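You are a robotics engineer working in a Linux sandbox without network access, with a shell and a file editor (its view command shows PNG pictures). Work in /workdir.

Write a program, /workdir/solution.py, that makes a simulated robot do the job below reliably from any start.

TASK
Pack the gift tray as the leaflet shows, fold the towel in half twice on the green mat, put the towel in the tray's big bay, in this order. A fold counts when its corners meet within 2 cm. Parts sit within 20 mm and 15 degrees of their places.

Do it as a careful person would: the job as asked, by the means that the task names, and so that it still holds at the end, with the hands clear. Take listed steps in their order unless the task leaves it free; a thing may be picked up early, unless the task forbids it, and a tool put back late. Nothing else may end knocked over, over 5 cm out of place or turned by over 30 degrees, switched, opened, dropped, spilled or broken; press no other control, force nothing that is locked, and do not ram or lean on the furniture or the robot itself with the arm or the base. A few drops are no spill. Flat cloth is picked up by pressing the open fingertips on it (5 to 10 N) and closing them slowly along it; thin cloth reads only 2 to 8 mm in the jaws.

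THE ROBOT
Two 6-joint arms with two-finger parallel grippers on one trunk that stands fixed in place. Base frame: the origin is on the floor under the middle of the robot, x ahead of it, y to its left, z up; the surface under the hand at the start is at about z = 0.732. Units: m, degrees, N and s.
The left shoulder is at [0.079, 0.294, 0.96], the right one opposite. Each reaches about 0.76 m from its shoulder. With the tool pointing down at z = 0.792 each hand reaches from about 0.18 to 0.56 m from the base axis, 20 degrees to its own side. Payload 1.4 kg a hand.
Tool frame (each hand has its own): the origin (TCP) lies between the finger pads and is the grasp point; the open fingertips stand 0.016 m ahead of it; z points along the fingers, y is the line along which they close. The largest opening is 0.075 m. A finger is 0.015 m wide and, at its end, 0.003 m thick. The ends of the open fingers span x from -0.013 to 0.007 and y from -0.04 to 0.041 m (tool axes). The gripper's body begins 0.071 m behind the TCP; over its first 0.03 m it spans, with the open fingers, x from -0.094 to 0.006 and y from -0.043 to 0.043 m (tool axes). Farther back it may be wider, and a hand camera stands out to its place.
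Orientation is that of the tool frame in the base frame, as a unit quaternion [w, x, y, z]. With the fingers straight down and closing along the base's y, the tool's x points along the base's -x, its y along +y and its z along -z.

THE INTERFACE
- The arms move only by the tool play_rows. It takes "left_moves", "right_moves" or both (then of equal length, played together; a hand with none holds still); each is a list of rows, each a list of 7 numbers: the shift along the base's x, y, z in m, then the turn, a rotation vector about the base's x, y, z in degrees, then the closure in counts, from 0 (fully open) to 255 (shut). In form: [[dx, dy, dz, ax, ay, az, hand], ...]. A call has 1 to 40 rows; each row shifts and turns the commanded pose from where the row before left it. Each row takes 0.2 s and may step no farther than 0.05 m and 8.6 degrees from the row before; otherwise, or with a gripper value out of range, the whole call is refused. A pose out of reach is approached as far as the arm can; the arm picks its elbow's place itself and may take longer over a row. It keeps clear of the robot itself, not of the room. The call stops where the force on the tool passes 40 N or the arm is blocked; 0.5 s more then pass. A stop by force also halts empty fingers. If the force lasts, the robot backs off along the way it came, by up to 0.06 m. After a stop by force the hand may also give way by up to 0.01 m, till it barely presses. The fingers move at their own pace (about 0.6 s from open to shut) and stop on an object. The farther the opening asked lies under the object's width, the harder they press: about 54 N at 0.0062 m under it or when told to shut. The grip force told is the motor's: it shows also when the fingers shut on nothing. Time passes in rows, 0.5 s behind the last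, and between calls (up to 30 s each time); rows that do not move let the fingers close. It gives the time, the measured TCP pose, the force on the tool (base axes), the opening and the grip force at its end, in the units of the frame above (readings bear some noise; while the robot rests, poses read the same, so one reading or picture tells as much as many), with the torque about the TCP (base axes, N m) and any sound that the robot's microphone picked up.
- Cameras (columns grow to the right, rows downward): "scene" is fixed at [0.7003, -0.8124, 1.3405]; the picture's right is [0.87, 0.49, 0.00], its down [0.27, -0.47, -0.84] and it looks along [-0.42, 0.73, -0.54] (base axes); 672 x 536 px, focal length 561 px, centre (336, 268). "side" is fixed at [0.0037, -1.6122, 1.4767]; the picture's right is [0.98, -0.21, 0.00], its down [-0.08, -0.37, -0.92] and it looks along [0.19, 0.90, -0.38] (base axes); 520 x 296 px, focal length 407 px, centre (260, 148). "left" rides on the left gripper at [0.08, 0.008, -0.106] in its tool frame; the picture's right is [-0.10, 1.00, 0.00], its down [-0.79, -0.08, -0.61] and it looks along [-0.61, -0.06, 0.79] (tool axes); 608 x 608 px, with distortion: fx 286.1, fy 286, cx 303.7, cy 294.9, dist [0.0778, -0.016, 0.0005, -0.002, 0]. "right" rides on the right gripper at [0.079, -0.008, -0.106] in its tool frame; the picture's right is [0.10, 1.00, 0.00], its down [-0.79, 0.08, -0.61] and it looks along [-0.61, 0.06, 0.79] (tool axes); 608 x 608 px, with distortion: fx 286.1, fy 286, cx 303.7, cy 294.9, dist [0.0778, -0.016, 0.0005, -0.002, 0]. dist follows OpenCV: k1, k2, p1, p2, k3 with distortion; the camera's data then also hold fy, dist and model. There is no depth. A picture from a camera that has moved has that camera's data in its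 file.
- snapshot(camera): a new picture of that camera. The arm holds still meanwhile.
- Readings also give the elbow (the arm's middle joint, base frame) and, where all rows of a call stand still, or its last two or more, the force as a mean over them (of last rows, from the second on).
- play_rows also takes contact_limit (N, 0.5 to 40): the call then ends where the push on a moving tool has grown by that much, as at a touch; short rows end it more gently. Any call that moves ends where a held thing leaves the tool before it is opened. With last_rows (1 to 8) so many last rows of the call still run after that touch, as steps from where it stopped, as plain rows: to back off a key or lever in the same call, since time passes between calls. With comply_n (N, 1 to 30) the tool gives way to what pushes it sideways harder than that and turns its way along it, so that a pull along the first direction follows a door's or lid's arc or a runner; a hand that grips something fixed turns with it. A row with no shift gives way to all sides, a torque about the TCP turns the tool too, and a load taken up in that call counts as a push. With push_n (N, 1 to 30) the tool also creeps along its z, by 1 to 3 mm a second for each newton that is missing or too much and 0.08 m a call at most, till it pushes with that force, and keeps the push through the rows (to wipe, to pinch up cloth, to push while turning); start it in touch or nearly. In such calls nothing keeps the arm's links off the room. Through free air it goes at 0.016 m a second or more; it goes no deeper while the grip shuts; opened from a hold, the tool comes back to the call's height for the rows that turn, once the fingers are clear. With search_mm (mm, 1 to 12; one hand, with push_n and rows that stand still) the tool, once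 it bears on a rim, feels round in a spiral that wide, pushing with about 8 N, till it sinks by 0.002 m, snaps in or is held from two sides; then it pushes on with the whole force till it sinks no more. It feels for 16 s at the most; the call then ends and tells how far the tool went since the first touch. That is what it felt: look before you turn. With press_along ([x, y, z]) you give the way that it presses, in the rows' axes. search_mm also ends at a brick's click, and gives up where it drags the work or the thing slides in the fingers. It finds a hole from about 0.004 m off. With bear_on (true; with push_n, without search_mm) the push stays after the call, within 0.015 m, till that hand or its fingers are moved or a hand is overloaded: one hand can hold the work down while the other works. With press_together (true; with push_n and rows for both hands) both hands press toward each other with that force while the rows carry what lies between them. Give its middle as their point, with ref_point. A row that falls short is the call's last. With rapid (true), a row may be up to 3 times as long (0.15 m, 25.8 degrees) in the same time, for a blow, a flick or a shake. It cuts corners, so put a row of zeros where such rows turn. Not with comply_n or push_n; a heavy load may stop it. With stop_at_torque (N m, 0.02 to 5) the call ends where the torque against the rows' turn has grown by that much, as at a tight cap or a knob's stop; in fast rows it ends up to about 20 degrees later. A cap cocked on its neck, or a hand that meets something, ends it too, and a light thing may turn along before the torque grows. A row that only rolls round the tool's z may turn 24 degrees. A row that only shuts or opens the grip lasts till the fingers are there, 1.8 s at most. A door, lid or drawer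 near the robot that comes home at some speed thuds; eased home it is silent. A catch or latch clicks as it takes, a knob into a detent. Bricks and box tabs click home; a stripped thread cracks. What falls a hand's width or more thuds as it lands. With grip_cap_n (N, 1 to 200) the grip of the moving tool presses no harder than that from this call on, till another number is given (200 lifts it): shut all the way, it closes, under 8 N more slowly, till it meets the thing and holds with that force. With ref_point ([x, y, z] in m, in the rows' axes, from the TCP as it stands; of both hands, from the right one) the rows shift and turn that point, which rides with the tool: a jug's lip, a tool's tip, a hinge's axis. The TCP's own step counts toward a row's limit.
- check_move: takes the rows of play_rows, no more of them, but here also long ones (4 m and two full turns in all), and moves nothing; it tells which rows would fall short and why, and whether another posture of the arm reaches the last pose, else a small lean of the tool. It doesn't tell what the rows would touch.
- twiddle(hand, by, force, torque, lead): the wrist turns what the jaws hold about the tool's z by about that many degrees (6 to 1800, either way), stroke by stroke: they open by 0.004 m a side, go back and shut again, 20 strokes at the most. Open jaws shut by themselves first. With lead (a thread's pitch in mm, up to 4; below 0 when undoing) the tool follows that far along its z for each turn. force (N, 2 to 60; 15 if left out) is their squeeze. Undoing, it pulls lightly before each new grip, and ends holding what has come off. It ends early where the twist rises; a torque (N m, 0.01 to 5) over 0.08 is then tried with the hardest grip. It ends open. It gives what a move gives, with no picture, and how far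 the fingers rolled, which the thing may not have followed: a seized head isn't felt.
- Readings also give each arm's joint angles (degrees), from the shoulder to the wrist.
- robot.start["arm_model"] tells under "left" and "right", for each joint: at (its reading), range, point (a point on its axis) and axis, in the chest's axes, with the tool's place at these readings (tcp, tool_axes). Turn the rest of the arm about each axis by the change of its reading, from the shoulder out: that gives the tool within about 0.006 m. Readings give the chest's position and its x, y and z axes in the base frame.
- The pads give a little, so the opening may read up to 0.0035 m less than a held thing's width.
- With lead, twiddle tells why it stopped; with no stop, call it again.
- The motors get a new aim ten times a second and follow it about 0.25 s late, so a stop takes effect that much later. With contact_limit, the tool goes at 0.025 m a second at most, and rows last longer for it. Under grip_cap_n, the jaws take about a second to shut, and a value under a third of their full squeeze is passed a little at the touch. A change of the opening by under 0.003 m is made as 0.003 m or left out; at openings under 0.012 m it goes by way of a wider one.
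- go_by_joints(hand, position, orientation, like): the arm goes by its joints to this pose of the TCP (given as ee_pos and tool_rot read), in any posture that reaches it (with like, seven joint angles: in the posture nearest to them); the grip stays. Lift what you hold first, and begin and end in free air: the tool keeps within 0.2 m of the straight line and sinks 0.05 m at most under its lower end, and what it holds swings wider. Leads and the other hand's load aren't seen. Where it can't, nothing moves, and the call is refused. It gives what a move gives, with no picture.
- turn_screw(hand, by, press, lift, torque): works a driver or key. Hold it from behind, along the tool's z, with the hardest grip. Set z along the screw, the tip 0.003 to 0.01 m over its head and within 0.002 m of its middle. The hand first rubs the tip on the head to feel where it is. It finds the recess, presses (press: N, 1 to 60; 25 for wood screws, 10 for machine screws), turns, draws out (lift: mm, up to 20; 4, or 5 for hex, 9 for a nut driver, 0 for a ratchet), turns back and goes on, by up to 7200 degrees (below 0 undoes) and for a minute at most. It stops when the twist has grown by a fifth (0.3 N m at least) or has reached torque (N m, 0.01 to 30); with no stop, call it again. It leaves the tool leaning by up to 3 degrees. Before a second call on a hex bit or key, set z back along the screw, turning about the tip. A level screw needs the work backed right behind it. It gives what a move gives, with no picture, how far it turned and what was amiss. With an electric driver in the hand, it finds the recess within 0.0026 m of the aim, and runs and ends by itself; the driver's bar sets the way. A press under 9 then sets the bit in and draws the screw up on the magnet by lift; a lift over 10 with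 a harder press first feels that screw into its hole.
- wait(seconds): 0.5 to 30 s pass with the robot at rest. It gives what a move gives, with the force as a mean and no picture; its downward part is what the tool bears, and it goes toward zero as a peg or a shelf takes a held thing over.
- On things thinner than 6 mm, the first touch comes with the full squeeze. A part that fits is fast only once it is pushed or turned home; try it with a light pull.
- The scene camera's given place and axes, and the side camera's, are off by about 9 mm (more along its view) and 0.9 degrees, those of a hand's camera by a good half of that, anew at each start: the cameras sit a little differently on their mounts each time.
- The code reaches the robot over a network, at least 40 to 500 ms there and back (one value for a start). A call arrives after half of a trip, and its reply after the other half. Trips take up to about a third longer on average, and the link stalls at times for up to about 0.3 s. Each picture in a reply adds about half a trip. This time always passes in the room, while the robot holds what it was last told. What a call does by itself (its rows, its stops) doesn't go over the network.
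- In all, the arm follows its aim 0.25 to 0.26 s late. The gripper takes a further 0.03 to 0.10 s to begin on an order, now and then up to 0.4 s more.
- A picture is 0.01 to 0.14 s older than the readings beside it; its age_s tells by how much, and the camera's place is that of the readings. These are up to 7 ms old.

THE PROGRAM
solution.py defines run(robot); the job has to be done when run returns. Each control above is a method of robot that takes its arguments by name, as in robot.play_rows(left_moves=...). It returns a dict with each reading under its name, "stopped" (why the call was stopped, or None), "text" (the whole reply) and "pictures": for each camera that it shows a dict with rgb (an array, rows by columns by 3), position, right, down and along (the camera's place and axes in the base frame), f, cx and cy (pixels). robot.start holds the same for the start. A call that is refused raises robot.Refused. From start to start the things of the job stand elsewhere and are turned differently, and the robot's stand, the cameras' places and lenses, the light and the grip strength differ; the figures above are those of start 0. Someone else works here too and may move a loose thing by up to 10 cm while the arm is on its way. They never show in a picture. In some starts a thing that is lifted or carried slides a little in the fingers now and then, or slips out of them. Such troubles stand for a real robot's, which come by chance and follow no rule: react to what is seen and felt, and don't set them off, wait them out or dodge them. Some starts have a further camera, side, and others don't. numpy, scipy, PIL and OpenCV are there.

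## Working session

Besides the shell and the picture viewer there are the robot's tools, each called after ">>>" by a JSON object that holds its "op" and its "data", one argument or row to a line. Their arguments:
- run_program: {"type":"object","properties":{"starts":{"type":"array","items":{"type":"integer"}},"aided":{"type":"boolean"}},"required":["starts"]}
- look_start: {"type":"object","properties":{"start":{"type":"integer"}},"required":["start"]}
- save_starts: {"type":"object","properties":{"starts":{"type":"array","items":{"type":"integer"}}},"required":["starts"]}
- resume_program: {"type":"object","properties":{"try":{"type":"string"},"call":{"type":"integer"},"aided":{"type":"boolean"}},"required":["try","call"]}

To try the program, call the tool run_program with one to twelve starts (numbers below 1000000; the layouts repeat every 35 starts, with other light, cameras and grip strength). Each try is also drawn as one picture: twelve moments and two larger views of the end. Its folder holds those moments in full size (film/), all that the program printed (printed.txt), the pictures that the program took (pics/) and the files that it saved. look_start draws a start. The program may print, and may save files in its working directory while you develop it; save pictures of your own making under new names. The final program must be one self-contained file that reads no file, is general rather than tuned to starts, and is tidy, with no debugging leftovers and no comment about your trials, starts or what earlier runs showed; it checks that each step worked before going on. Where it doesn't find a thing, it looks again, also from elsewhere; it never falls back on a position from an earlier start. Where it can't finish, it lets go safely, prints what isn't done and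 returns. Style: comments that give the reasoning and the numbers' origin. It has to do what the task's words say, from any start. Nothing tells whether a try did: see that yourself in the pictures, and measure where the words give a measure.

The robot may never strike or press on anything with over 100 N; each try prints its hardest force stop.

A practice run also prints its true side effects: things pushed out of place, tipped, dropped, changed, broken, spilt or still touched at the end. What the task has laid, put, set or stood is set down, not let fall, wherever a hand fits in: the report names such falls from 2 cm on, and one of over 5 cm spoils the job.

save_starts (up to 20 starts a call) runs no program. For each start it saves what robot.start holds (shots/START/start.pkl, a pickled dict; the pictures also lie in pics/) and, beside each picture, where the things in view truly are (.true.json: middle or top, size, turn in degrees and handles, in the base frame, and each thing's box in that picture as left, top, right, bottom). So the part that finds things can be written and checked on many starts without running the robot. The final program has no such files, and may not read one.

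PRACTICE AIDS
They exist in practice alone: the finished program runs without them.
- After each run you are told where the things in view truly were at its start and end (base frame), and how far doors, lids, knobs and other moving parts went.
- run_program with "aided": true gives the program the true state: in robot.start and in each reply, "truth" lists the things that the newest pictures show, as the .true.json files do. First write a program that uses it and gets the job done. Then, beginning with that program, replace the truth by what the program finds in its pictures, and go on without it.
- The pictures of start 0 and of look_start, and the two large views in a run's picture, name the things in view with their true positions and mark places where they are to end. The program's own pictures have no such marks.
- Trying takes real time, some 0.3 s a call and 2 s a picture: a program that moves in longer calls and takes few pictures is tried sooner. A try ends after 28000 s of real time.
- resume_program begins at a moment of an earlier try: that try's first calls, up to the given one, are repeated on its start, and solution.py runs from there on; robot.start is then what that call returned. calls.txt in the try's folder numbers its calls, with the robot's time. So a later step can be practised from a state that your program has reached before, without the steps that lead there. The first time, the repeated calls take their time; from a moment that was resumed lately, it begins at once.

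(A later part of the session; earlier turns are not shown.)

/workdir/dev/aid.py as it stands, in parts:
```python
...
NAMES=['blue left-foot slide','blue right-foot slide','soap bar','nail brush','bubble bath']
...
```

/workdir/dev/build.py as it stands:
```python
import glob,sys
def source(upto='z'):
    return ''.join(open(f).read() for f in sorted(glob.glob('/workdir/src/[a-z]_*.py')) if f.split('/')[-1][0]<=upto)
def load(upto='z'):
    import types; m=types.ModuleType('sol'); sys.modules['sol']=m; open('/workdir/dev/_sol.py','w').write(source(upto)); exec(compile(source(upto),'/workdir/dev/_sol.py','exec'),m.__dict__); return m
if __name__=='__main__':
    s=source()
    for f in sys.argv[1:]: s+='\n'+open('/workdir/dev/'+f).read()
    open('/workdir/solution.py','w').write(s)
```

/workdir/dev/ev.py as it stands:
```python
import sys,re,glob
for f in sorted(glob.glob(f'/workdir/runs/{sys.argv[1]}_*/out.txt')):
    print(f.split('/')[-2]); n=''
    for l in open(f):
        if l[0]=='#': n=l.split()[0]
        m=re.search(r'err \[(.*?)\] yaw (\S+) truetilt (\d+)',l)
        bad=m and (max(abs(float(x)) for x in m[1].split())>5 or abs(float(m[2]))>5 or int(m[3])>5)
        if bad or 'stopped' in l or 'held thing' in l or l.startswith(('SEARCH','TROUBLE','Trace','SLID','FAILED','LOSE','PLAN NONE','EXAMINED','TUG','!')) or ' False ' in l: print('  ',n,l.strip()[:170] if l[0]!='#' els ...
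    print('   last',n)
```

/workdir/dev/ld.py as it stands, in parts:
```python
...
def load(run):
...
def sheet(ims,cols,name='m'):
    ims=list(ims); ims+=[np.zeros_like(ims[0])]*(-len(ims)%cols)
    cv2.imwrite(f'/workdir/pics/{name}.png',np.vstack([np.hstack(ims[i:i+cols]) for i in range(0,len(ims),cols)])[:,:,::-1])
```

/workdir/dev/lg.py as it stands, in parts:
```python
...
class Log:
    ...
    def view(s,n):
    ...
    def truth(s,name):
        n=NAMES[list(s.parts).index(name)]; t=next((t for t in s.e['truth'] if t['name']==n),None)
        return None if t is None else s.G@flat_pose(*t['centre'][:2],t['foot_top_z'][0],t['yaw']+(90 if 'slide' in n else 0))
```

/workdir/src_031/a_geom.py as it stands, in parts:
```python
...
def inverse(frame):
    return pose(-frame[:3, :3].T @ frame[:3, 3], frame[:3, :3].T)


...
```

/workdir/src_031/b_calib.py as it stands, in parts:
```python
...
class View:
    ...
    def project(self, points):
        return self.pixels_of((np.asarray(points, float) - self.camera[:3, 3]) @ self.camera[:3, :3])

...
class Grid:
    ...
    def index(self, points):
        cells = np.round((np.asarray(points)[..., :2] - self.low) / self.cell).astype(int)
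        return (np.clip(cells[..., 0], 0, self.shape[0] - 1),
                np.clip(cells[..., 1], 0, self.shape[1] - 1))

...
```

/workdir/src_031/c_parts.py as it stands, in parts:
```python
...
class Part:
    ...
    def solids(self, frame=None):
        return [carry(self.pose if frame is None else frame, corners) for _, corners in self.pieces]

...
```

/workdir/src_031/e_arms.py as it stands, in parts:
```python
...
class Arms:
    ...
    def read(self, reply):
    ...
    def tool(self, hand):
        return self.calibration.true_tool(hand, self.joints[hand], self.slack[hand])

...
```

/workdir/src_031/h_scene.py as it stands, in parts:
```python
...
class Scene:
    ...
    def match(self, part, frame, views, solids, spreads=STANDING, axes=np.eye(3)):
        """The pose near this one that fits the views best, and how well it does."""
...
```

```bash
cd /workdir; python3 dev/ev.py 031 2>&1 | cut -c1-230 | head -230
```

```text
031_start10
   #44 LOSE left slide [0.284 0.367 0.76 ]
   #44 FAILED close left slide
   #49 EXAMINED left slide True [0.267 0.382 0.76 ]
   #49 SEARCHED left slide (268,382,730|-34 t0) err [ 1  0 -1] yaw 0 truetilt 0 2s
   #57 LOSE left slide [0.27 0.38 0.76]
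   #57 FAILED close left slide
   #62 EXAMINED left slide True [0.243 0.384 0.76 ]
   #62 SEARCHED left slide (245,384,730|-28 t0) err [ 1 -1 -1] yaw 0 truetilt 0 2s
   #72 LOSE left slide [0.245 0.383 0.76 ]
   #72 FAILED close left slide
   #77 EXAMINED left slide True [0.225 0.393 0.76 ]
   #77 SEARCHED left slide (226,392,730|-21 t0) err [ 2 -1 -1] yaw -0 truetilt 0 2s
   #77 PLAN NONE left slide
   #77 TUG left slide None
   last #79
031_start14
   #67 SLID left slide (384,-6,752|79 t1) err [  2  10 -15] yaw -2 truetilt 1 q1.08 s0.99 w 0.0323
   #70 SLID left slide (410,-488,790|1 t2) err [  7  -1 -12] yaw -1 truetilt 2 q0.84 s1.00 w 0.0323
   #73 SLID left slide (411,-493,782|1 t1) err [ 5  0 -6] yaw 1 truetilt 1 q0.81 s1.00 w 0.0323
   #76 INHAND left slide (412,-492,774|0 t0) err [ 4 -1 -6] yaw 0 truetilt 2 q0.81 s0.96 w 0.0322
   #99 SLID right slide (453,-15,774|0 t0) err [ 2  0 -5] yaw 0 truetilt 1 q0.67 s0.98 w 0.0318
   #102 INHAND right slide (445,-13,767|-0 t1) err [ 3  0 -6] yaw 0 truetilt 0 q0.71 s0.98 w 0.0318
   #113 RECHECK right slide True (434,-13,736|-4 t0) err [-6  3 -1] yaw -3 truetilt 0 q0.64 s1.00
   #117 RECHECK right slide True (434,-13,736|-3 t0) err [-6  3 -1] yaw -3 truetilt 0 q0.55 s1.00
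   #122 SLID right slide (439,-17,748|-4 t11) err [  5   0 -19] yaw -0 truetilt 1 q0.72 s0.99 w 0.0314
   #125 INHAND right slide (416,-573,813|-1 t2) err [  9  -1 -20] yaw -0 truetilt 11 q0.62 s1.00 w 0.0314
   #150 INHAND soap (715,231,755|-177 t2) err [-7  2 -1] yaw 0 truetilt 2 q0.51 s0.81 w 0.0413
   #201 SLID brush (628,352,756|143 t2) err [ 4 -3 -3] yaw -1 truetilt 1 q0.85 s0.94 w 0.033
   #224 SLID brush (443,-11,763|140 t5) err [ 6  4 -6] yaw -0 truetilt 1 q0.69 s0.97 w 0.059
   #227 INHAND brush (550,-553,790|90 t1) err [ 7  0 -6] yaw -0 truetilt 5 q0.41 s0.97 w 0.059
   #247 FAILED approach bottle
   #252 FAILED approach bottle
   #265 SLID bottle (453,-19,774|-20 t2) err [ 4 -4 -5] yaw 1 truetilt 1 q0.81 s0.98 w 0.0306
   #372  11.1 stopped in row 15 (right hand): the held thing left the tool; the commanded pose is now the measured one
   last #388
031_start15
   #140 SLID soap (437,-11,769|80 t17) err [ 7 -1 -7] yaw -0 truetilt 1 q0.63 s0.90 w 0.0591
   #140 FAILED carry soap
   #142 INHAND soap (436,-11,806|80 t17) err [ 6  0 -8] yaw -0 truetilt 0 q0.48 s0.90 w 0.0591
   #142 FAILED carry soap
   #144 INHAND soap (437,-12,844|80 t17) err [ 7 -1 -7] yaw -0 truetilt 0 q0.28 s0.91 w 0.0591
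   #144 FAILED carry soap
   #146 INHAND soap (436,-13,880|80 t17) err [ 6 -3 -8] yaw -0 truetilt 0 q0.36 s0.94 w 0.0591
   #146 FAILED deliver soap
   #150 LOSE soap [ 0.437 -0.012  0.75 ]
   #155 EXAMINED soap True [ 0.435 -0.013  0.75 ]
   #155 SEARCHED soap (435,-13,736|80 t0) err [ 1 -1  0] yaw -0 truetilt 0 3s
   #185 LOSE brush [0.634 0.279 0.742]
   #185 RECHECK brush False LOST q0.94 s1.00 [('brush', 'q0.94 s1.00')]
   #185 FAILED approach brush
   #190 EXAMINED brush True [0.603 0.329 0.742]
   #190 SEARCHED brush (603,329,730|27 t0) err [ 0  2 -1] yaw 0 truetilt 0 4s
   #257 SLID bottle (442,-16,772|0 t4) err [ 5 -3 -4] yaw 0 truetilt 1 q0.69 s0.99 w 0.0308
   #316 059 0.5 stopped in row 6 (left hand): the held thing left the tool; the commanded pose is now the measured one
   last #381
031_start16
   #44 SLID left slide (312,400,766|-13 t4) err [0 0 2] yaw -1 truetilt 2 q0.98 s0.91 w 0.033
   #47 SLID left slide (398,-18,759|-0 t1) err [  3  -1 -10] yaw -1 truetilt 3 q1.06 s0.96 w 0.0329
   #50 INHAND left slide (395,-16,769|0 t1) err [  3  -1 -13] yaw -1 truetilt 3 q1.12 s0.96 w 0.0329
   #71 SLID left slide (391,-15,760|0 t8) err [ 3  3 -9] yaw 1 truetilt 1 q0.85 s0.97 w 0.031
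   #74 INHAND left slide (365,-490,786|1 t1) err [ 4  2 -9] yaw 1 truetilt 7 q0.74 s0.95 w 0.031
   #99 SLID right slide (399,-17,768|-0 t1) err [  2   0 -11] yaw -0 truetilt 2 q1.07 s0.94 w 0.0328
   #102 INHAND right slide (394,-16,770|0 t1) err [  3   0 -11] yaw 0 truetilt 2 q1.05 s0.97 w 0.0328
   #113 RECHECK right slide True (387,-17,736|-2 t0) err [-6  2 -1] yaw -3 truetilt 0 q0.75 s1.00
   #120 SLID right slide (391,-19,761|-2 t7) err [  4   0 -10] yaw -1 truetilt 1 q0.84 s0.97 w 0.031
   #124 INHAND right slide (365,-578,814|0 t1) err [ 3 -1 -9] yaw -1 truetilt 6 q0.67 s0.95 w 0.031
   #150 .0 44.5 stopped in row 6 (left hand): the held thing left the tool; the commanded pose is now the measured one
   #150 LOSE soap [0.599 0.303 0.771]
   #157 EXAMINED soap True [0.596 0.342 0.743]
   #157 SEARCHED soap (597,343,730|87 t0) err [1 1 0] yaw -0 truetilt 0 3s
   #241 SLID brush (496,-559,792|-90 t2) err [-1 -1  1] yaw -0 truetilt 0 q0.69 s0.94 w 0.0589
   #272 SLID bottle (401,-19,772|-20 t3) err [ 3 -2 -4] yaw 0 truetilt 0 q0.75 s0.98 w 0.0304
   #332 61 0.5 stopped in row 6 (right hand): the held thing left the tool; the commanded pose is now the measured one
   #340 !PINCH FAILED 1 [0.0443, 0.044] None corners [[138.0, -185.9], [119.8, 196.7]]
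   #412 8 4.9 stopped in row 14 (right hand): the held thing left the tool; the commanded pose is now the measured one
   #413 2 21.3 stopped in row 1 (right hand): the held thing left the tool; the commanded pose is now the measured one
   last #428
031_start17
   #86 SLID right slide (320,253,760|-14 t10) err [ 0  1 -9] yaw 0 truetilt 2 q0.92 s0.93 w 0.0327
   #89 SLID right slide (411,-18,772|-0 t2) err [  4   0 -11] yaw -0 truetilt 10 q1.10 s0.99 w 0.0323
   #92 INHAND right slide (407,-17,773|0 t1) err [  4   0 -13] yaw -1 truetilt 9 q1.10 s0.99 w 0.0323
   #110 SLID right slide (407,-22,759|-2 t6) err [ 3  1 -9] yaw 0 truetilt 1 q0.77 s0.95 w 0.0314
   #113 INHAND right slide (374,-571,812|0 t1) err [ 3  0 -9] yaw -1 truetilt 6 q0.68 s0.95 w 0.0314
   #214 SLID brush (505,-556,795|90 t2) err [-2 -1  2] yaw 0 truetilt 0 q0.89 s0.91 w 0.0587
   #234 FAILED approach bottle
   #307 09 0.3 stopped in row 5 (right hand): the held thing left the tool; the commanded pose is now the measured one
   last #374
031_start19
   #55 RECHECK left slide True (445,47,736|82 t0) err [ 1  6 -1] yaw 1 truetilt 0 q0.99 s0.56
   last #374
031_start20
   #112 SLID right slide (434,-68,767|-1 t3) err [-1  0  0] yaw -0 truetilt 1 q0.78 s0.99 w 0.0312
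   #139 INHAND soap (731,246,750|160 t2) err [-6  5 -2] yaw 0 truetilt 2 q0.37 s0.91 w 0.0411
   #211 SLID brush (440,-70,770|-100 t1) err [-1 -1  2] yaw 1 truetilt 1 q0.79 s0.95 w 0.059
   #243 SLID bottle (448,-66,776|-19 t3) err [ 5 -4 -5] yaw -0 truetilt 1 q0.82 s0.99 w 0.0307
   #246 INHAND bottle (438,-64,769|-20 t1) err [ 5 -4 -6] yaw 0 truetilt 2 q0.85 s0.99 w 0.0307
   last #368
031_start21
   #38 EXAMINED bottle True [0.357 0.437 0.766]
   #38 SEARCHED bottle (357,437,730|18 t0) err [0 1 0] yaw 0 truetilt 0 3s
   #99 SLID right slide (511,-10,775|-0 t6) err [ 4  0 -4] yaw 1 truetilt 0 q0.71 s0.97 w 0.0319
   #122 SLID right slide (483,-15,754|-3 t11) err [  2  -2 -10] yaw -1 truetilt 1 q0.92 s0.95 w 0.0319
   #125 INHAND right slide (473,-568,813|-0 t1) err [  2  -2 -10] yaw -1 truetilt 9 q0.60 s0.95 w 0.0319
   #136 PLAN NONE soap
   #136 TUG soap ('left', array([-0.0275,  0.0476,  0.    ]))
   #143 LOSE soap [0.754 0.211 0.743]
   #146 EXAMINED soap True [0.753 0.212 0.743]
   #146 SEARCHED soap (753,213,730|118 t0) err [0 2 0] yaw 0 truetilt 0 4s
   #146 PLAN NONE soap
   #146 TUG soap ('left', array([-0.0275,  0.0476,  0.    ]))
   #153 LOSE soap [0.75  0.213 0.743]
   #156 EXAMINED soap True [0.748 0.215 0.743]
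   #156 SEARCHED soap (748,215,730|114 t0) err [0 1 0] yaw 1 truetilt 0 4s
   #167 INHAND soap (742,216,760|89 t1) err [-15   0   4] yaw -6 truetilt 1 q0.59 s0.87 w 0.0603
   #170 INHAND soap (502,-7,784|80 t2) err [-15   2   3] yaw -6 truetilt 1 q0.36 s0.81 w 0.0603
   #179 LOSE soap [ 0.501 -0.015  0.75 ]
   #179 RECHECK soap False LOST q0.79 s1.00 [('soap', 'q0.79 s1.00')]
   #187 EXAMINED soap True [ 0.516 -0.016  0.75 ]
   #187 SEARCHED soap (515,-17,736|87 t0) err [ 1 -1  0] yaw 1 truetilt 0 5s
   #255 FAILED lower brush
   #262 FAILED lower brush
   #269 FAILED lower brush
   #276 FAILED lower brush
   #278 FAILED deliver brush
   #282 LOSE brush [ 0.584 -0.54   0.747]
   #287 EXAMINED brush True [ 0.6   -0.55   0.752]
   #287 SEARCHED brush (592,-552,752|99 t90) err [ 0 -2 -1] yaw 1 truetilt 90 3s
   #287 PLAN NONE brush
   #287 TUG brush None
   last #289
031_start23
   #135 RECHECK right slide True (471,-478,735|-1 t0) err [  5  -2 -11] yaw -2 truetilt 7 q0.91 s1.00
   #137 INSPECTED right slide (471,-477,746|-1 t6) err [ 2 -2  0] yaw -1 truetilt 7 False
   #139 RECHECK right slide True (470,-477,746|-1 t6) err [ 1 -2  0] yaw -1 truetilt 7 q0.97 s1.00
   #142 RECHECK right slide True (471,-477,746|-1 t6) err [ 2 -2  0] yaw -1 truetilt 7 q0.91 s1.00
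   #146 INHAND right slide (465,-473,774|-1 t5) err [ 1 -1  0] yaw -1 truetilt 6 q0.89 s0.94 w 0.0316
   #157 PLAN NONE soap
   #157 TUG soap ('left', array([-0.0275, -0.0476,  0.    ]))
   #162 LOSE soap [0.756 0.276 0.743]
   #166 EXAMINED soap True [0.761 0.276 0.743]
   #166 SEARCHED soap (761,276,730|60 t0) err [1 1 0] yaw 1 truetilt 0 3s
   #166 PLAN NONE soap
   #166 TUG soap ('left', array([-0.0275, -0.0476,  0.    ]))
   #176 LOSE soap [0.73  0.229 0.743]
   #179 EXAMINED soap True [0.757 0.234 0.743]
   #179 SEARCHED soap (757,234,730|86 t0) err [1 0 0] yaw -1 truetilt 0 3s
   #184 LOSE soap [0.757 0.234 0.743]
   #184 FAILED approach soap
   #187 EXAMINED soap True [0.757 0.234 0.743]
   #187 SEARCHED soap (757,234,730|88 t0) err [1 0 0] yaw 0 truetilt 0 3s
   #187 PLAN NONE soap
   #187 TUG soap ('left', array([-0.0476, -0.0275,  0.    ]))
   #194 LOSE soap [0.706 0.207 0.743]
   #197 EXAMINED soap True [0.747 0.212 0.743]
   #197 SEARCHED soap (748,212,730|96 t0) err [1 0 0] yaw 2 truetilt 0 3s
   #210 INHAND soap (743,208,756|84 t2) err [-1 -4  0] yaw -6 truetilt 1 q0.45 s0.96 w 0.0605
   #213 INHAND soap (462,35,780|100 t1) err [-1 -1 -1] yaw -6 truetilt 1 q0.42 s0.95 w 0.0605
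   last #441
```

```bash
cd /workdir; cat src/g_sight.py; cat dev/ld.py dev/tl.py dev/t_held.py
```

```text
# ---------------------------------------------------------------------------------------------
# Finding the parts in pictures
# ---------------------------------------------------------------------------------------------

# Each material's colour after white balance, as (red - green, green - blue) in shares of the
# brightness: a line from its purest to its most washed-out look, and how far off it may be.
COLOURS = {"table": ((0.33, -0.012), (0.015, 0.012), 0), "mat": ((-0.13, 0.09), (-0.06, 0.045), 0),
           "cloth": ((-0.078, -0.073), (-0.05, -0.045), 0), "stripe": ((-0.05, -0.045), (0.003, 0.01), 0),
           "wood": ((0.17, 0.17), (0.06, 0.10), 0), "grey": ((0.0, 0.005), (0.02, 0.035), 0),
           "foam": ((-0.12, -0.13), (-0.088, -0.086), 0.09),
           "soap": ((0.03, 0.058), (-0.015, -0.005), 0.04), "label": ((-0.09, -0.083), (0.005, 0.02), 0.06),
           "red": ((0.60, -0.01), (0.38, -0.015), 0.16), "bristles": ((0.45, 0.0), (0.025, 0.057), 0.04),
           "yellow": ((0.10, 0.35), (0.075, 0.24), 0.09), "cap": ((0.012, 0.032), (0.005, 0.018), 0.04)}
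COLOUR_STEP = 0.015      # a colour nearer to one material by this much counts fully for it

# Large things are drawn from many points, as some of these may lie behind the camera.
TABLE_CLOUD = box_surface((-0.2, -0.8, -0.02), (0.49, 0.493, TABLE_Z - MAT_Z), 0.03)
MAT_CLOUD = box_surface((*-MAT_HALF, -0.002), (*MAT_HALF, 0.001), 0.02)
TRAY_CLOUDS = [box_surface(corners.min(0), corners.max(0), 0.02) for corners in TRAY_SOLIDS]


def colour_distance(hues, name):
    a, b = np.array(COLOURS[name][:2], np.float32)
    along = np.clip((hues - a) @ (b - a) / ((b - a) @ (b - a)), 0, 1)
    return np.linalg.norm(hues - a - along[..., None] * (b - a), axis=-1)


class Solid:
    """A convex body that shows some of the materials; with none given, it may show anything."""

    def __init__(self, points, *materials):
        self.points, self.materials = points, materials
        self.faces = spatial.ConvexHull(points).equations

    def may_hide(self, eye, points):
        """It cannot if it is flat, or if one of its faces has the eye and the points outside."""
        core = points.mean(0) + 0.8 * (points - points.mean(0))      # their place is not exact
        heights = np.vstack([eye, core]) @ self.faces[:, :3].T + self.faces[:, 3]
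        return self.points[:, 2].max() > TOWEL_Z + 0.002 and not (heights > -0.003).all(0).any()


class Screen:
    """A view cast onto a plane through the scene: there, straight edges are straight again."""

    def __init__(self, view, frame, half, cell):
        self.grid = Grid(-np.ones(2) * half, np.ones(2) * half + cell / 2, cell)
        self.camera, self.to_plane = view.camera[:3, 3], inverse(frame)
        self.eye = carry(self.to_plane, self.camera)
        pixels = view.project(self.grid.points @ frame[:3, :2].T + frame[:3, 3])
        self.hues = -np.diff(sample(view.shares, pixels), axis=-1)
        self.steps = sample(view.steps, pixels)
        self.clear = sample(view.clear.astype(np.float32), pixels) > 0.9

    def blank(self):
        return np.zeros(self.grid.shape, np.uint8)

    def paint(self, image, points, value):
        local = carry(self.to_plane, points) - self.eye
        local = local[local[:, 2] < -0.01]
        if len(local) > 2:
            flat = self.eye[:2] - local[:, :2] * self.eye[2] / local[:, 2:]
            fill_hull(image, (flat - self.grid.low)[:, ::-1] / self.grid.cell, value)

    def weigh(self, part, solids, frame=None):
        """Per colour of the part, how far each cell speaks for it (+1) or for its background (-1).

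        The solids are listed from back to front. Cells where one may hide the part count nothing.
        """
        behind, hidden = self.blank(), self.blank()
        for k, solid in enumerate(solids):
            hides = (not solid.materials if frame is None
                     else solid.may_hide(self.camera, carry(frame, part.surface)))
            self.paint(hidden if hides else behind, solid.points, k + 1)
        kinds = [("grey",)] + [solid.materials or ("grey",) for solid in solids]
        background = np.ones(self.grid.shape, np.float32)
        for name in {name for k in np.unique(behind) for name in kinds[k]}:
            cells = np.array([name in kind for kind in kinds])[behind]
            background[cells] = np.minimum(background[cells], colour_distance(self.hues[cells], name))
        self.clear &= hidden == 0
        # A colour that is neither's, as of a side lit by its surroundings, counts hardly at all.
        lowest = np.interp(background, (0.025, 0.05), (-1, -0.1))
        # Lit from above, foam has the towel's blue. There a slide is told by its outline: a step in
        # brightness of 2.5 % a pixel counts as much as a strip of its colour 7.5 mm wide.
        alike = np.array([part.soft and "cloth" in kind for kind in kinds])[behind] & (self.hues[..., 1] < -0.03)
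        lowest[alike] = -0.25
        self.edges = self.clear * alike * (np.minimum(self.steps / 0.025, 1) - 0.5) * 0.015 / self.grid.cell
        self.evidence = []
        for name in part.colours:
            lead = np.minimum(background, COLOURS[name][2]) - colour_distance(self.hues, name)
            self.evidence.append(np.float32(self.clear * np.clip(lead / COLOUR_STEP, lowest, 1)))
        return self

    def masks(self, part, frame):
        """The cells that each colour of the part would cover."""
        labels = self.blank()
        pieces = sorted(zip(part.solids(frame), part.pieces),
                        key=lambda piece: -np.linalg.norm(piece[0].mean(0) - self.camera))
        for corners, (colour, _) in pieces:
            self.paint(labels, corners, part.colours.index(colour) + 1)
        return [labels == k + 1 for k in range(len(part.colours))]

    def score(self, part, frame):
        """The evidence under the part's silhouette, as an area."""
        masks = self.masks(part, frame)
        total = sum(evidence[mask].sum() for evidence, mask in zip(self.evidence, masks))
        if part.soft:
            total += self.edges[cv2.morphologyEx(np.uint8(masks[0]), cv2.MORPH_GRADIENT, disc(1)) > 0].sum() / 2
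        return total * self.grid.cell ** 2

    def areas(self, part, frame):
        """The area of the part's silhouette that is in sight, and its whole area."""
        covered = np.any(self.masks(part, frame), axis=0)
        return np.array([(covered & self.clear).sum(), covered.sum()]) * self.grid.cell ** 2


def facing_screen(view, part, frame, solids):
    middle = carry(frame, part.middle)
    towards = unit(view.camera[:3, 3] - middle)
    across = unit(np.cross(view.camera[:3, 1], towards))
    return Screen(view, pose(middle, np.c_[across, np.cross(towards, across), towards]),
                  1.2 * part.radius + 0.02, part.radius / 90).weigh(part, solids, frame)


def polish(part, frame, screens, axes, spreads):
    """The pose with the most evidence near this one, found by ever smaller steps.

    `spreads` tell how far the part may plausibly have shifted along (m) and turned about (degrees)
    each of the axes, which pass through its middle; 0 where it cannot have. Returns the pose and
    its score.
    """
    middle = carry(frame, part.middle)
    spreads = np.array(spreads, float)
    free = np.flatnonzero(spreads)
    units = np.r_[np.ones(3), np.ones(3) * math.degrees(1 / part.radius)]

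    def moved(change):
        turn = rotation(axes @ change[3:])
        return pose(middle + axes @ change[:3] - turn @ middle, turn) @ frame

    @functools.lru_cache(maxsize=None)
    def merit(change):
        # Straying by a spread costs as much as missing a strip of 0.5 mm along the part.
        strain = np.sum((np.array(change)[free] / spreads[free]) ** 2) * 0.001 * part.radius
        return sum(screen.score(part, moved(np.array(change))) for screen in screens) - strain

    singles = [sign * np.eye(6)[k] * units for k in free for sign in (1, -1)]
    pairs = [a + b for a, b in itertools.combinations(singles, 2) if not a @ b]
    best = np.zeros(6)
    for size in (0.004, 0.002, 0.001, 0.0005):
        for _ in range(12):
            before = best
            for steps in (singles, pairs):
                for step in steps if best is before else []:
                    best = max(best, np.round(best + size * step, 6), key=lambda change: merit(tuple(change)))
            if best is before:
                break
    return moved(best), merit(tuple(best))


def likely_spots(part, views, middle, reach, solids):
    """Where around `middle`, and at its height, the views agree on the part's colours; best first."""
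    screens = [Screen(view, pose(middle), reach, 0.005).weigh(part, solids) for view in views]
    evidence = sum(np.max(screen.evidence, axis=0) for screen in screens)
    evidence = cv2.GaussianBlur(evidence, (0, 0), part.radius / 4 / 0.005)
    peaks = (evidence == cv2.dilate(evidence, disc(int(part.radius / 0.005)))) & (evidence > 0.1)
    spots = screens[0].grid.points[peaks][np.argsort(-evidence[peaks])]
    return [middle + np.r_[spot, 0] for spot in spots]


def sweep(part, views, frames, solids):
    """Shift each of some poses, which share their middle, to its best place nearby.

    On a level screen a shift of the part just shifts its silhouette, so one correlation tries all
    shifts. Returns the best of them.
    """
    cell = part.radius / 25
    steps = int((0.015 + part.radius / 3) / cell)
    level = pose(carry(frames[0], part.middle))
    half = (int((part.radius + 0.04) / cell) + steps) * cell
    screens = [Screen(view, level, half, cell).weigh(part, solids, frames[0]) for view in views]
    results = []
    for frame in frames:
        scores = sum(cv2.matchTemplate(evidence, mask[steps:-steps, steps:-steps].astype(np.float32), cv2.TM_CCORR)
                     * screen.eye[2] / np.linalg.norm(screen.eye)      # a slanted view is drawn out
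                     for screen in screens for evidence, mask in zip(screen.evidence, screen.masks(part, frame)))
        best = np.unravel_index(scores.argmax(), scores.shape)
        results.append((shifted(frame, np.r_[(np.array(best) - steps) * cell, 0]), scores[best]))
    return max(results, key=lambda result: result[1])[0]


# The words on the slides' heels as strokes (mm, to the right and up from the word's middle).
WORDS = {"left slide": [[(-13, 3.6), (-13, -3.4), (-8, -3.4)],
                        [(-1, 3.4), (-6, 3.4), (-6, -3.4), (-0.7, -3.4)], [(-6, 0), (-1.3, 0)],
                        [(6.5, 3.4), (1.8, 3.4), (1.8, -3.6)], [(1.8, -0.2), (6.3, -0.2)],
                        [(8, 3.4), (14.2, 3.4)], [(11.2, 3.4), (11.2, -3.6)]],
         "right slide": [[(-13.6, -3), (-13.6, 2.7), (-10.8, 2.7), (-9.7, 1.3), (-10.8, -0.2), (-13.6, -0.2)],
                         [(-11.3, -0.2), (-9.5, -3)], [(-7.2, 3), (-7.2, -3)],
                         [(0, 1.7), (-2, 2.8), (-4, 2), (-4.7, 0), (-4, -2.2), (-2, -2.8), (0.2, -2),
                          (0.2, -0.3), (-2, -0.3)],
                         [(2.7, 3), (2.7, -3)], [(7, 3), (7, -3)], [(2.7, 0), (7, 0)],
                         [(9, 2.7), (14, 2.7)], [(11.4, 2.7), (11.4, -3)]]}
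WORD_MIDDLE = np.array([-0.073, 0.0, 0.016])      # in the slide's frame


def read_heel(view, frame):
    """How well the heel of a slide in this pose correlates with each of the two words."""
    def fine_detail(image):
        return cv2.GaussianBlur(image, (0, 0), 1.5) - cv2.GaussianBlur(image, (0, 0), 6)

    down, right = np.mgrid[-44:44, -80:80] * 0.00025       # 4 cells to the mm, 6 mm to spare
    pixels = view.project(carry(frame, WORD_MIDDLE - np.dstack([down, right, 0 * down])))
    heel = fine_detail(np.log(sample(view.brightness, pixels) + 1))
    scores = []
    for strokes in WORDS.values():
        word = np.ones(heel.shape, np.float32)
        cv2.polylines(word, [np.int32(np.multiply(stroke, (4, -4)) + (80.5, 44.5)) for stroke in strokes], False, 0, 5)
        scores.append(cv2.matchTemplate(heel, fine_detail(word)[24:-24, 24:-24], cv2.TM_CCOEFF_NORMED).max())
    return np.array(scores)
import os; os.environ['OMP_NUM_THREADS']='1'
import build,pickle,time; build.load('y'); from sol import *
np.set_printoptions(linewidth=220,suppress=True,precision=4)
class FakeRobot:
    def __init__(s,start): s.start=start
def load(run):
    d=pickle.load(open(f'/workdir/runs/{run}/log.pkl','rb')); arms=Arms(FakeRobot(d['log'][0]['read']))
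    arms.calibration.state=d['state']; arms.calibration.covariance=d['cov']; arms.gains=d['gains']; V=[]
    for e in d['log']:
        if e['cam'] in HANDS: v=arms.prepare(View(e['pic'],e['cam'],e['joints'],e['slack'],e['opening']))
        else: v=View(e['pic']); v.classify(np.ones(3))
        v.e=e; V.append(v)
    m=d['T'].get('green mat'); G=arms.calibration.mat@inverse(flat_pose(*m['top'][:2],MAT_Z,wrap(m['yaw']+90,180))) if m else None
    return arms,V,d,G
NAMES=['blue left-foot slide','blue right-foot slide','soap bar','nail brush','bubble bath']
def crop(v,c,size,out=300,img=None):
    u=v.project(np.array([c]))[0]; z=((c-v.camera[:3,3])@v.camera[:3,2]); k=out/(size*286/z*(1+.5*np.sum(((u-v.centre)/286)**2)))
    M=np.array([[k,0,out/2-k*u[0]],[0,k,out/2-k*u[1]]]); return cv2.warpAffine(v.rgb if img is None else img,M,(out,out),flags=cv2.INTER_CUBIC),M
def sheet(ims,cols,name='m'):
    ims=list(ims); ims+=[np.zeros_like(ims[0])]*(-len(ims)%cols)
    cv2.imwrite(f'/workdir/pics/{name}.png',np.vstack([np.hstack(ims[i:i+cols]) for i in range(0,len(ims),cols)])[:,:,::-1])
from lg import *
class TLog(Log):
    def __init__(s,run):
        s.d=pickle.load(open(f'/workdir/runs/{run}/log.pkl','rb')); s.L=s.d['log']; o=ckpt(run); s.sc=getattr(o,'scene',o); s.arms=s.sc.arms; s.parts={p.name:p for p in s.sc.parts}
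        s.byn={e['n']:k for k,e in enumerate(s.L)}
    def corners(s):
        t=next((t for t in s.e['truth'] if t['name']=='towel'),None)
        return None if t is None else carry(s.G,np.array(t.get('own_corners') or t['corners']))
    def later(s): return [e['n'] for e in s.L if 'camera' in e]
def rect(s,v,z,low=(-.19,-.25),high=(.19,.25),cell=.001,img=None):
    g=Grid(low,high,cell); P=carry(s.arms.calibration.mat,np.dstack([g.points,np.full(g.shape,z-MAT_Z)]))
    im=sample(v.rgb if img is None else img,v.project(P)); im=np.ascontiguousarray(im)
    c=s.corners()
    if c is not None:
        for k,p in enumerate(c):
            q=v.on_plane(v.project(p[None]),z)[0]; l=(carry(inverse(s.arms.calibration.mat),q)[:2]-low)/cell
            cv2.circle(im,(int(round(l[1])),int(round(l[0]))),2,[(255,0,0),(255,255,0),(255,0,255),(0,255,255)][k],-1)
    return np.ascontiguousarray(im[::-1,::-1])
from ds import *
from t_show import draw
import sys
rng=np.random.default_rng(0); rows=[]; ims=[]
for run in RUNS[int(sys.argv[1])::2]:
    if run=='018_start0': continue
    D=Run(run); D.survey(); sc=D.scene
    for k,r in enumerate(D.R):
        if r['kind']!='held' or r['opening']<.01: continue
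        v=D.view(k); D.truth(k); p=D.parts[r['part']]; F,tilt,cz=r['P'][p.name]; t=time.time()
        held=inverse(v.tool)@r['prior']; held=pose(rng.normal(0,.003,3)*(1,0,1),rot_y(rng.normal(0,2)))@held
        sq=v.opening/.061 if p.soft else 1
        m=sc.in_jaws(p,held,sq,v); P=v.tool@m.pose; W=carry(P,p.corners); e=((W.min(0)+W.max(0))/2-np.r_[F[:2,3],cz])*1e3
        e0=(carry(r['prior'],p.middle)-np.r_[F[:2,3],cz])*1e3
        if not p.soft or 1: e=(carry(P,p.middle)-np.r_[F[:2,3],cz])*1e3
        d=unit(np.cross(v.tool[:3,1],UP)); where='tray' if sc.in_tray(F) else 'towel' if abs(carry(inverse(D.arms.calibration.mat),F[:3,3])[1])<.2 else 'table'
        rows.append((run,k,p.name,where,e@d,e[2]-e0[2]*0+2,np.degrees(np.arccos(min(1,P[2,2])))-tilt,m.quality,m.seen,time.time()-t,e0@d,e0[2]))
pickle.dump(rows,open(f'/tmp/rest{sys.argv[1]}.pkl','wb'))
```

```bash
cd /workdir; cat dev/aid.py; sed -n '/^#60 /,/^#80 /p' runs/031_start14/out.txt | cut -c1-220
```

```text
# ---- development harness (never part of the final program)
import pickle, time, traceback
np.set_printoptions(linewidth=220,suppress=True,precision=4)
def out(*a):
    with open('out.txt','a') as f: print(*a,file=f)
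class Tap:
    """logs calls and keeps pictures"""
    def __init__(s,robot):
        s.robot=robot; s.start=robot.start; s.Refused=robot.Refused; s.log=[]; s.last=robot.start; s.T={}; s.n=0; s.t0=time.time(); s.note(robot.start)
    def note(s,r):
        T=r.get('truth') or []; T=T['things'] if isinstance(T,dict) else T
        for t in T: s.T[t['name']]=t
        return T
    def play_rows(s,**k):
        t=time.time(); r=s.robot.play_rows(**k); s.last=r; s.n+=1
        hs=[h for h in HANDS if h+'_moves' in k]
        out('#%d t%.1f (%.0f+%.1f)'%(s.n,r['t'],t-s.t0,time.time()-t),len(k[hs[0]+'_moves']),{a:b for a,b in k.items() if 'moves' not in a} or '',*[x for h in hs for x in (h[0],r[h+'_ee_pos'],np.delete(r[h+'_joint angles'],2).round().astype(int),'F',r[h+'_contact_force'],'w',r[h+'_gripper_width'],r[h+'_grasp_force'])],r['stopped'] or '', [l for l in r['text'].split('\n') if 'sound' in l.lower() or 'heard' in l.lower()] or '')
        return r
    def snapshot(s,camera):
        t=time.time(); r=s.robot.snapshot(camera=camera); s.n+=1; T=s.note(r)
        s.log.append(dict(n=s.n,cam=camera,pic=dict(r['pictures'][camera]),truth=T,read={k:v for k,v in s.last.items() if k not in('pictures','truth','text')}))
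        out('#%d snap'%s.n,camera,'idx',len(s.log)-1,'(%.1f)'%(time.time()-t))
        return r
    def save(s,**extra):
        pickle.dump(dict(log=s.log,T=s.T,**extra),open('log.pkl','wb'))
_pic=Arms.picture
def _picture(self,hand):
    v=_pic(self,hand); self.robot.log[-1].update(joints=v.joints,slack=v.slack,opening=v.opening,view=None); return v
Arms.picture=_picture
def gauge(arms,T):
    m=T['green mat']; return arms.calibration.mat@inverse(flat_pose(*m['top'][:2],MAT_Z,wrap(m['yaw']+90,180)))
NAMES=['blue left-foot slide','blue right-foot slide','soap bar','nail brush','bubble bath']
real_run=run
def run(robot):
    tap=Tap(robot); arms=Arms(tap)
    try: arms=experiment(tap,arms) or arms
    except Exception: out(traceback.format_exc()); print(traceback.format_exc().strip().split("\n")[-1])
    tap.save(state=arms.calibration.state,cov=arms.calibration.covariance,gains=arms.gains)
def checkpoint(tap,obj):
    class P(pickle.Pickler):
        def persistent_id(s,o):
            if o is tap: return 'tap'
            if isinstance(o,type) and o.__name__ in globals() and globals()[o.__name__] is o: return 'cls:'+o.__name__
    with open('ck_%d.pkl'%tap.n,'wb') as f: P(f).dump((obj,tap.T))
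    out('CHECKPOINT',tap.n)
def restore(tap,run,n):
    class U(pickle.Unpickler):
        def persistent_load(s,p): return tap if p=='tap' else globals()[p[4:]]
    obj,T=U(open(f'/workdir/runs/{run}/ck_{n}.pkl','rb')).load(); tap.T={**T,**tap.T}; tap.n=n; return obj
#60 t123.6 (260+2.4) 3  r [0.3746, -0.045, 0.7938] [ 38  33 106  25  78 -38] F [0.8, -0.4, 1.3] w 0.075 0.0  
#61 t125.0 (262+1.8) 3  r [0.372, -0.0462, 0.7923] [ 38  33 106  25  78 -37] F [0.9, 0.0, -0.1] w 0.075 0.1  
#62 snap right idx 21 (2.0)
RECHECK left slide True (383,-15,736|78 t0) err [-2  3 -1] yaw -1 truetilt 0 q1.04 s1.00 
#63 t127.4 (266+2.2) 6  r [0.3722, -0.0466, 0.7652] [ 38  37 107  20  78 -38] F [-2.0, -1.1, 1.8] w 0.075 0.0  
#64 t128.7 (268+1.7) 3  r [0.3736, -0.0454, 0.7655] [ 38  37 107  20  78 -39] F [-2.1, -2.3, 1.8] w 0.075 0.0  
#65 t130.6 (270+13.0) 2  r [0.3745, -0.0448, 0.7654] [ 38  37 107  20  78 -39] F [2.0, 0.8, -0.1] w 0.0323 47.0  
#66 t132.6 (283+5.6) 6  r [0.3731, -0.0471, 0.7969] [ 38  33 105  27  78 -39] F [0.4, -0.3, -2.1] w 0.0323 47.0  
#67 snap right idx 22 (2.4)
SLID left slide (384,-6,752|79 t1) err [  2  10 -15] yaw -2 truetilt 1 q1.08 s0.99 w 0.0323
#68 t134.9 (291+3.6) 3  r [0.3733, -0.047, 0.8067] [ 38  32 104  29  78 -39] F [-0.2, -0.2, -1.2] w 0.0323 46.8  
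#69 t141.1 (295+11.3) 27  r [0.3665, -0.4922, 0.8313] [-32  21 115  28  83 -30] F [1.0, 0.7, -1.5] w 0.0323 46.7  
#70 snap right idx 23 (2.5)
SLID left slide (410,-488,790|1 t2) err [  7  -1 -12] yaw -1 truetilt 2 q0.84 s1.00 w 0.0323
#71 t143.4 (309+3.5) 3  r [0.3664, -0.4922, 0.8313] [-32  21 115  28  83 -30] F [1.2, -0.6, -0.2] w 0.0323 47.2  
#72 t145.0 (313+3.0) 4  r [0.3688, -0.4971, 0.816] [-33  22 117  22  82 -29] F [0.4, 0.1, 0.5] w 0.0323 46.3  
#73 snap right idx 24 (2.3)
SLID left slide (411,-493,782|1 t1) err [ 5  0 -6] yaw 1 truetilt 1 q0.81 s1.00 w 0.0323
#74 t147.2 (319+3.6) 3  r [0.3687, -0.497, 0.8159] [-33  22 117  22  82 -30] F [-0.4, 0.7, -0.1] w 0.0322 47.7  
#75 t148.5 (322+2.8) 3  r [0.3707, -0.4949, 0.807] [-33  23 119  19  81 -28] F [1.5, 0.2, 0.3] w 0.0322 47.2  
#76 snap right idx 25 (3.2)
INHAND left slide (412,-492,774|0 t0) err [ 4 -1 -6] yaw 0 truetilt 2 q0.81 s0.96 w 0.0322
#77 t151.3 (329+4.2) 6  r [0.3693, -0.4939, 0.7759] [-33  28 120  13  81 -28] F [0.0, 0.7, 0.6] w 0.0322 46.6  
#78 t152.9 (333+2.9) 4  r [0.3713, -0.4947, 0.7696] [-33  29 120  11  81 -28] F [-0.8, 0.7, 1.9] w 0.0322 47.3  
#79 t154.3 (336+2.7) 3  r [0.3696, -0.4954, 0.7663] [-33  30 120  11  81 -28] F [-1.7, 0.7, 0.7] w 0.0322 46.8  
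#80 t155.6 (338+2.2) 2  r [0.3708, -0.4963, 0.7664] [-33  30 120  11  81 -28] F [-0.2, 0.6, -0.2] w 0.0662 0.0  
```

```bash
cd /workdir/dev; cat t_show.py | head -30; cat > t_g.py <<'E'
from lg import *
import sys
def outline(v,part,F,img,col):
    for c in part.solids(F):
        p=v.project(c); h=cv2.convexHull(np.float32(p)); cv2.polylines(img,[np.int32(h*16)],True,col,1,cv2.LINE_AA,4)
ims=[]
for run,n in [('031_start14',67),('031_start14',122),('031_start16',47),('031_start17',86)]:
    L=Log(run); v=L.view(n); e=L.e; p=L.parts[e['part']]; F=L.truth(p.name); P=e['prior']
    t=next(t for t in e['truth'] if t['name']==NAMES[list(L.parts).index(p.name)]); print(run,n,t)
    img=v.rgb.copy(); sq=v.opening/.061
    S=lambda F: v.tool@np.diag([1,sq,1,1])@inverse(v.tool)@F
    a=img.copy(); outline(v,p,S(P),a,(255,0,0)); outline(v,p,S(F),a,(0,255,0)); ims+= [img,a]
sheet([cv2.resize(i[100:560,70:530],None,fx=1.,fy=1.) for i in ims],4)
E
python3 t_g.py
```

```text
from ds import *
import sys
def draw(v,p,frames,size=300):
    c=carry(frames[0],p.middle); im,M=crop(v,c,2.6*p.radius,size)
    for F,col in zip(frames,((255,255,0),(255,0,0),(0,255,0))):
        for pts in p.solids(F):
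            u=v.project(pts)@M[:,:2].T+M[:,2]; cv2.polylines(im,[cv2.convexHull(np.clip(u,-3e3,3e3).astype(np.int32))],True,col,1)
    return im
if __name__=='__main__':
  ims=[]
  for a in sys.argv[1:]:
    run,idx=a.split(':'); D=Run(run); D.survey(); sc=D.scene
    for k in map(int,idx.split(',')):
        v=D.view(k); D.truth(k); p=D.parts[v.r['part']]; T=p.pose; B=sc.backdrop(p)
        m=sc.match(p,sc.rested(p,T),[v],B); m2=sc.match(p,sc.rested(p,T),[v],B,(.02,.02,.005,0,0,20)); im=draw(v,p,[T,m.pose])
        d=T[:3,3]-v.camera[:3,3]; print(run,k,p.name,'J',v.joints.round(),'elev %d'%np.degrees(np.arcsin(-unit(d)[2])),err(p,m.pose,T).round(1),'%.2f'%m.quality,err(p,m2.pose,T).round(1),'%.2f'%m2.quality)
        cv2.putText(im,'%s %d'%(run[9:],k),(3,14),0,.5,(255,255,0),1); ims.append(im)
  sheet(ims,4)
031_start14 67 {'name': 'blue left-foot slide', 'centre': [0.383, -0.015, 0.798], 'size': [0.075, 0.189, 0.062], 'yaw': -9.0, 'tilt': 1, 'foot_top_z': [0.766, 0.831]}
031_start14 122 {'name': 'blue right-foot slide', 'centre': [0.44, -0.015, 0.797], 'size': [0.075, 0.189, 0.062], 'yaw': -93.0, 'tilt': 1, 'foot_top_z': [0.765, 0.83]}
031_start16 47 {'name': 'blue left-foot slide', 'centre': [0.396, -0.014, 0.8], 'size': [0.075, 0.189, 0.062], 'yaw': -89.0, 'tilt': 3, 'foot_top_z': [0.764, 0.837]}
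031_start17 86 {'name': 'blue right-foot slide', 'centre': [0.315, 0.256, 0.799], 'size': [0.075, 0.189, 0.062], 'yaw': -104.0, 'tilt': 2, 'foot_top_z': [0.766, 0.831]}
```

View /workdir/pics/m.png

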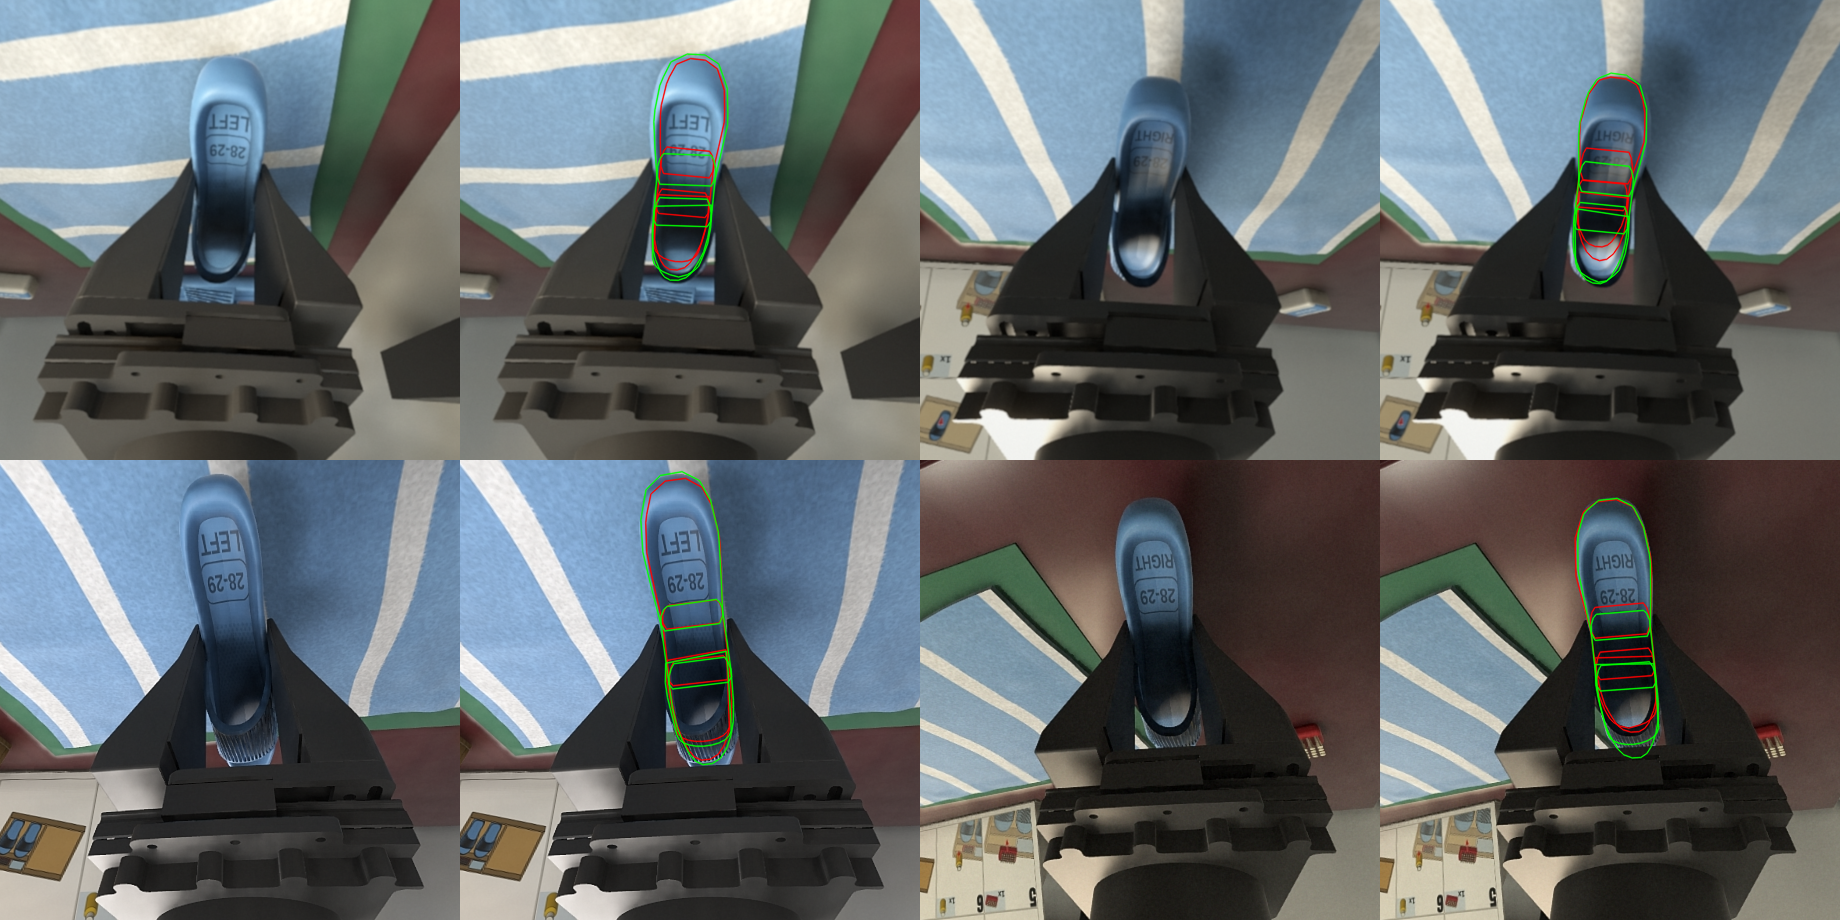

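```bash
cd /workdir/dev; cat > t_h.py <<'E'
from ld import *
import glob,sys
PN=['left slide','right slide','soap','brush','bottle']; rows=[]
for f in sorted(glob.glob('/workdir/runs/0[23]*_start*/log.pkl')):
    run=f.split('/')[-2]
    if run<'022': continue
    try: d=pickle.load(open(f,'rb'))
    except Exception: continue
    txt=open(f.replace('log.pkl','out.txt')).read().split('\n')
    import re
    Z={}; closes={}
    for l in txt:
        m=re.match(r'#(\d+) t\S+ \(\S+\) (\d+) .*?([lr]) \[(\S+), (\S+), (\S+)\].* w (\S+) (\S+)',l)
        if m: Z[int(m[1])]=(float(m[6]),float(m[7]),float(m[8]))
    rest={}; first=None
    for e in d['log']:
        if 'kind' not in e: continue
        t=next((t for t in e['truth'] if t['name']==NAMES[PN.index(e['part'])]),None)
        if t is None: continue
        if e['kind']=='rest': rest[e['part']]=(e['n'],t['centre'][2]); continue
        if e['part'] not in rest: continue
        n0,c0=rest[e['part']]; nc=next((n for n in range(n0,e['n']) if n in Z and Z[n][2]>20),None)
        if nc is None: continue
        nz=max(n for n in Z if n<e['n'])
        sink=(Z[nz][0]-Z[nc][0])-(t['centre'][2]-c0)
        rows.append((run,e['n'],nc,e['part'],sink*1e3,t['tilt'],Z[nz][1]*1e3))
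pickle.dump(rows,open('/tmp/held.pkl','wb'))
for p in PN:
    R=[r for r in rows if r[3]==p]; firsts={}
    for r in R: firsts.setdefault((r[0],r[2]),[]).append(r)
    print(p,len(firsts),'moves')
    for k,v in firsts.items():
        if max(abs(r[4]) for r in v)>7 or max(r[5] for r in v)>7: print('   ',k,[(r[1],round(r[4]),r[5],round(r[6])) for r in v])
E
python3 t_h.py
```

```text
left slide 38 moves
    ('022_start34', 93) [(95, 0, 0, 35), (97, 1, 4, 35), (100, 10, 43, 34), (103, 4, 23, 34)]
right slide 41 moves
    ('024_start21', 112) [(114, 0, 1, 32), (117, -8, 8, 32)]
    ('024_start23', 140) [(142, 1, 7, 32), (145, 0, 10, 32), (151, 0, 9, 32), (154, 0, 10, 32)]
    ('031_start14', 120) [(122, 2, 1, 31), (125, -7, 11, 31)]
    ('031_start17', 84) [(86, -3, 2, 33), (89, -6, 10, 32), (92, -5, 9, 32)]
    ('031_start21', 94) [(96, 1, 1, 32), (99, 4, 0, 32), (102, 8, 5, 32)]
    ('031_start21', 120) [(122, 1, 1, 32), (125, -9, 9, 32)]
soap 36 moves
    ('024_start10', 98) [(100, 1, 1, 41), (103, 25, 2, 41), (107, 25, 1, 41), (110, 25, 2, 41), (116, 25, 2, 41), (119, 25, 1, 41), (123, 25, 1, 41), (126, 26, 1, 41), (132, 24, 1, 41)]
    ('024_start34', 146) [(148, 14, 0, 41), (151, 16, 3, 41)]
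brush 36 moves
    ('022_start18', 260) [(262, 20, 1, 49), (266, 20, 4, 49)]
bottle 36 moves
    ('022_start13', 323) [(325, 0, 2, 31), (328, 8, 1, 30), (331, 9, 1, 30)]
    ('022_start7', 245) [(248, 0, 1, 30), (252, 12, 1, 30), (255, 12, 1, 30)]
    ('024_start13', 261) [(263, -1, 1, 31), (266, 8, 0, 30), (269, 8, 1, 30)]
    ('024_start34', 247) [(249, 0, 1, 30), (253, 19, 1, 18), (256, 23, 1, 18)]
```

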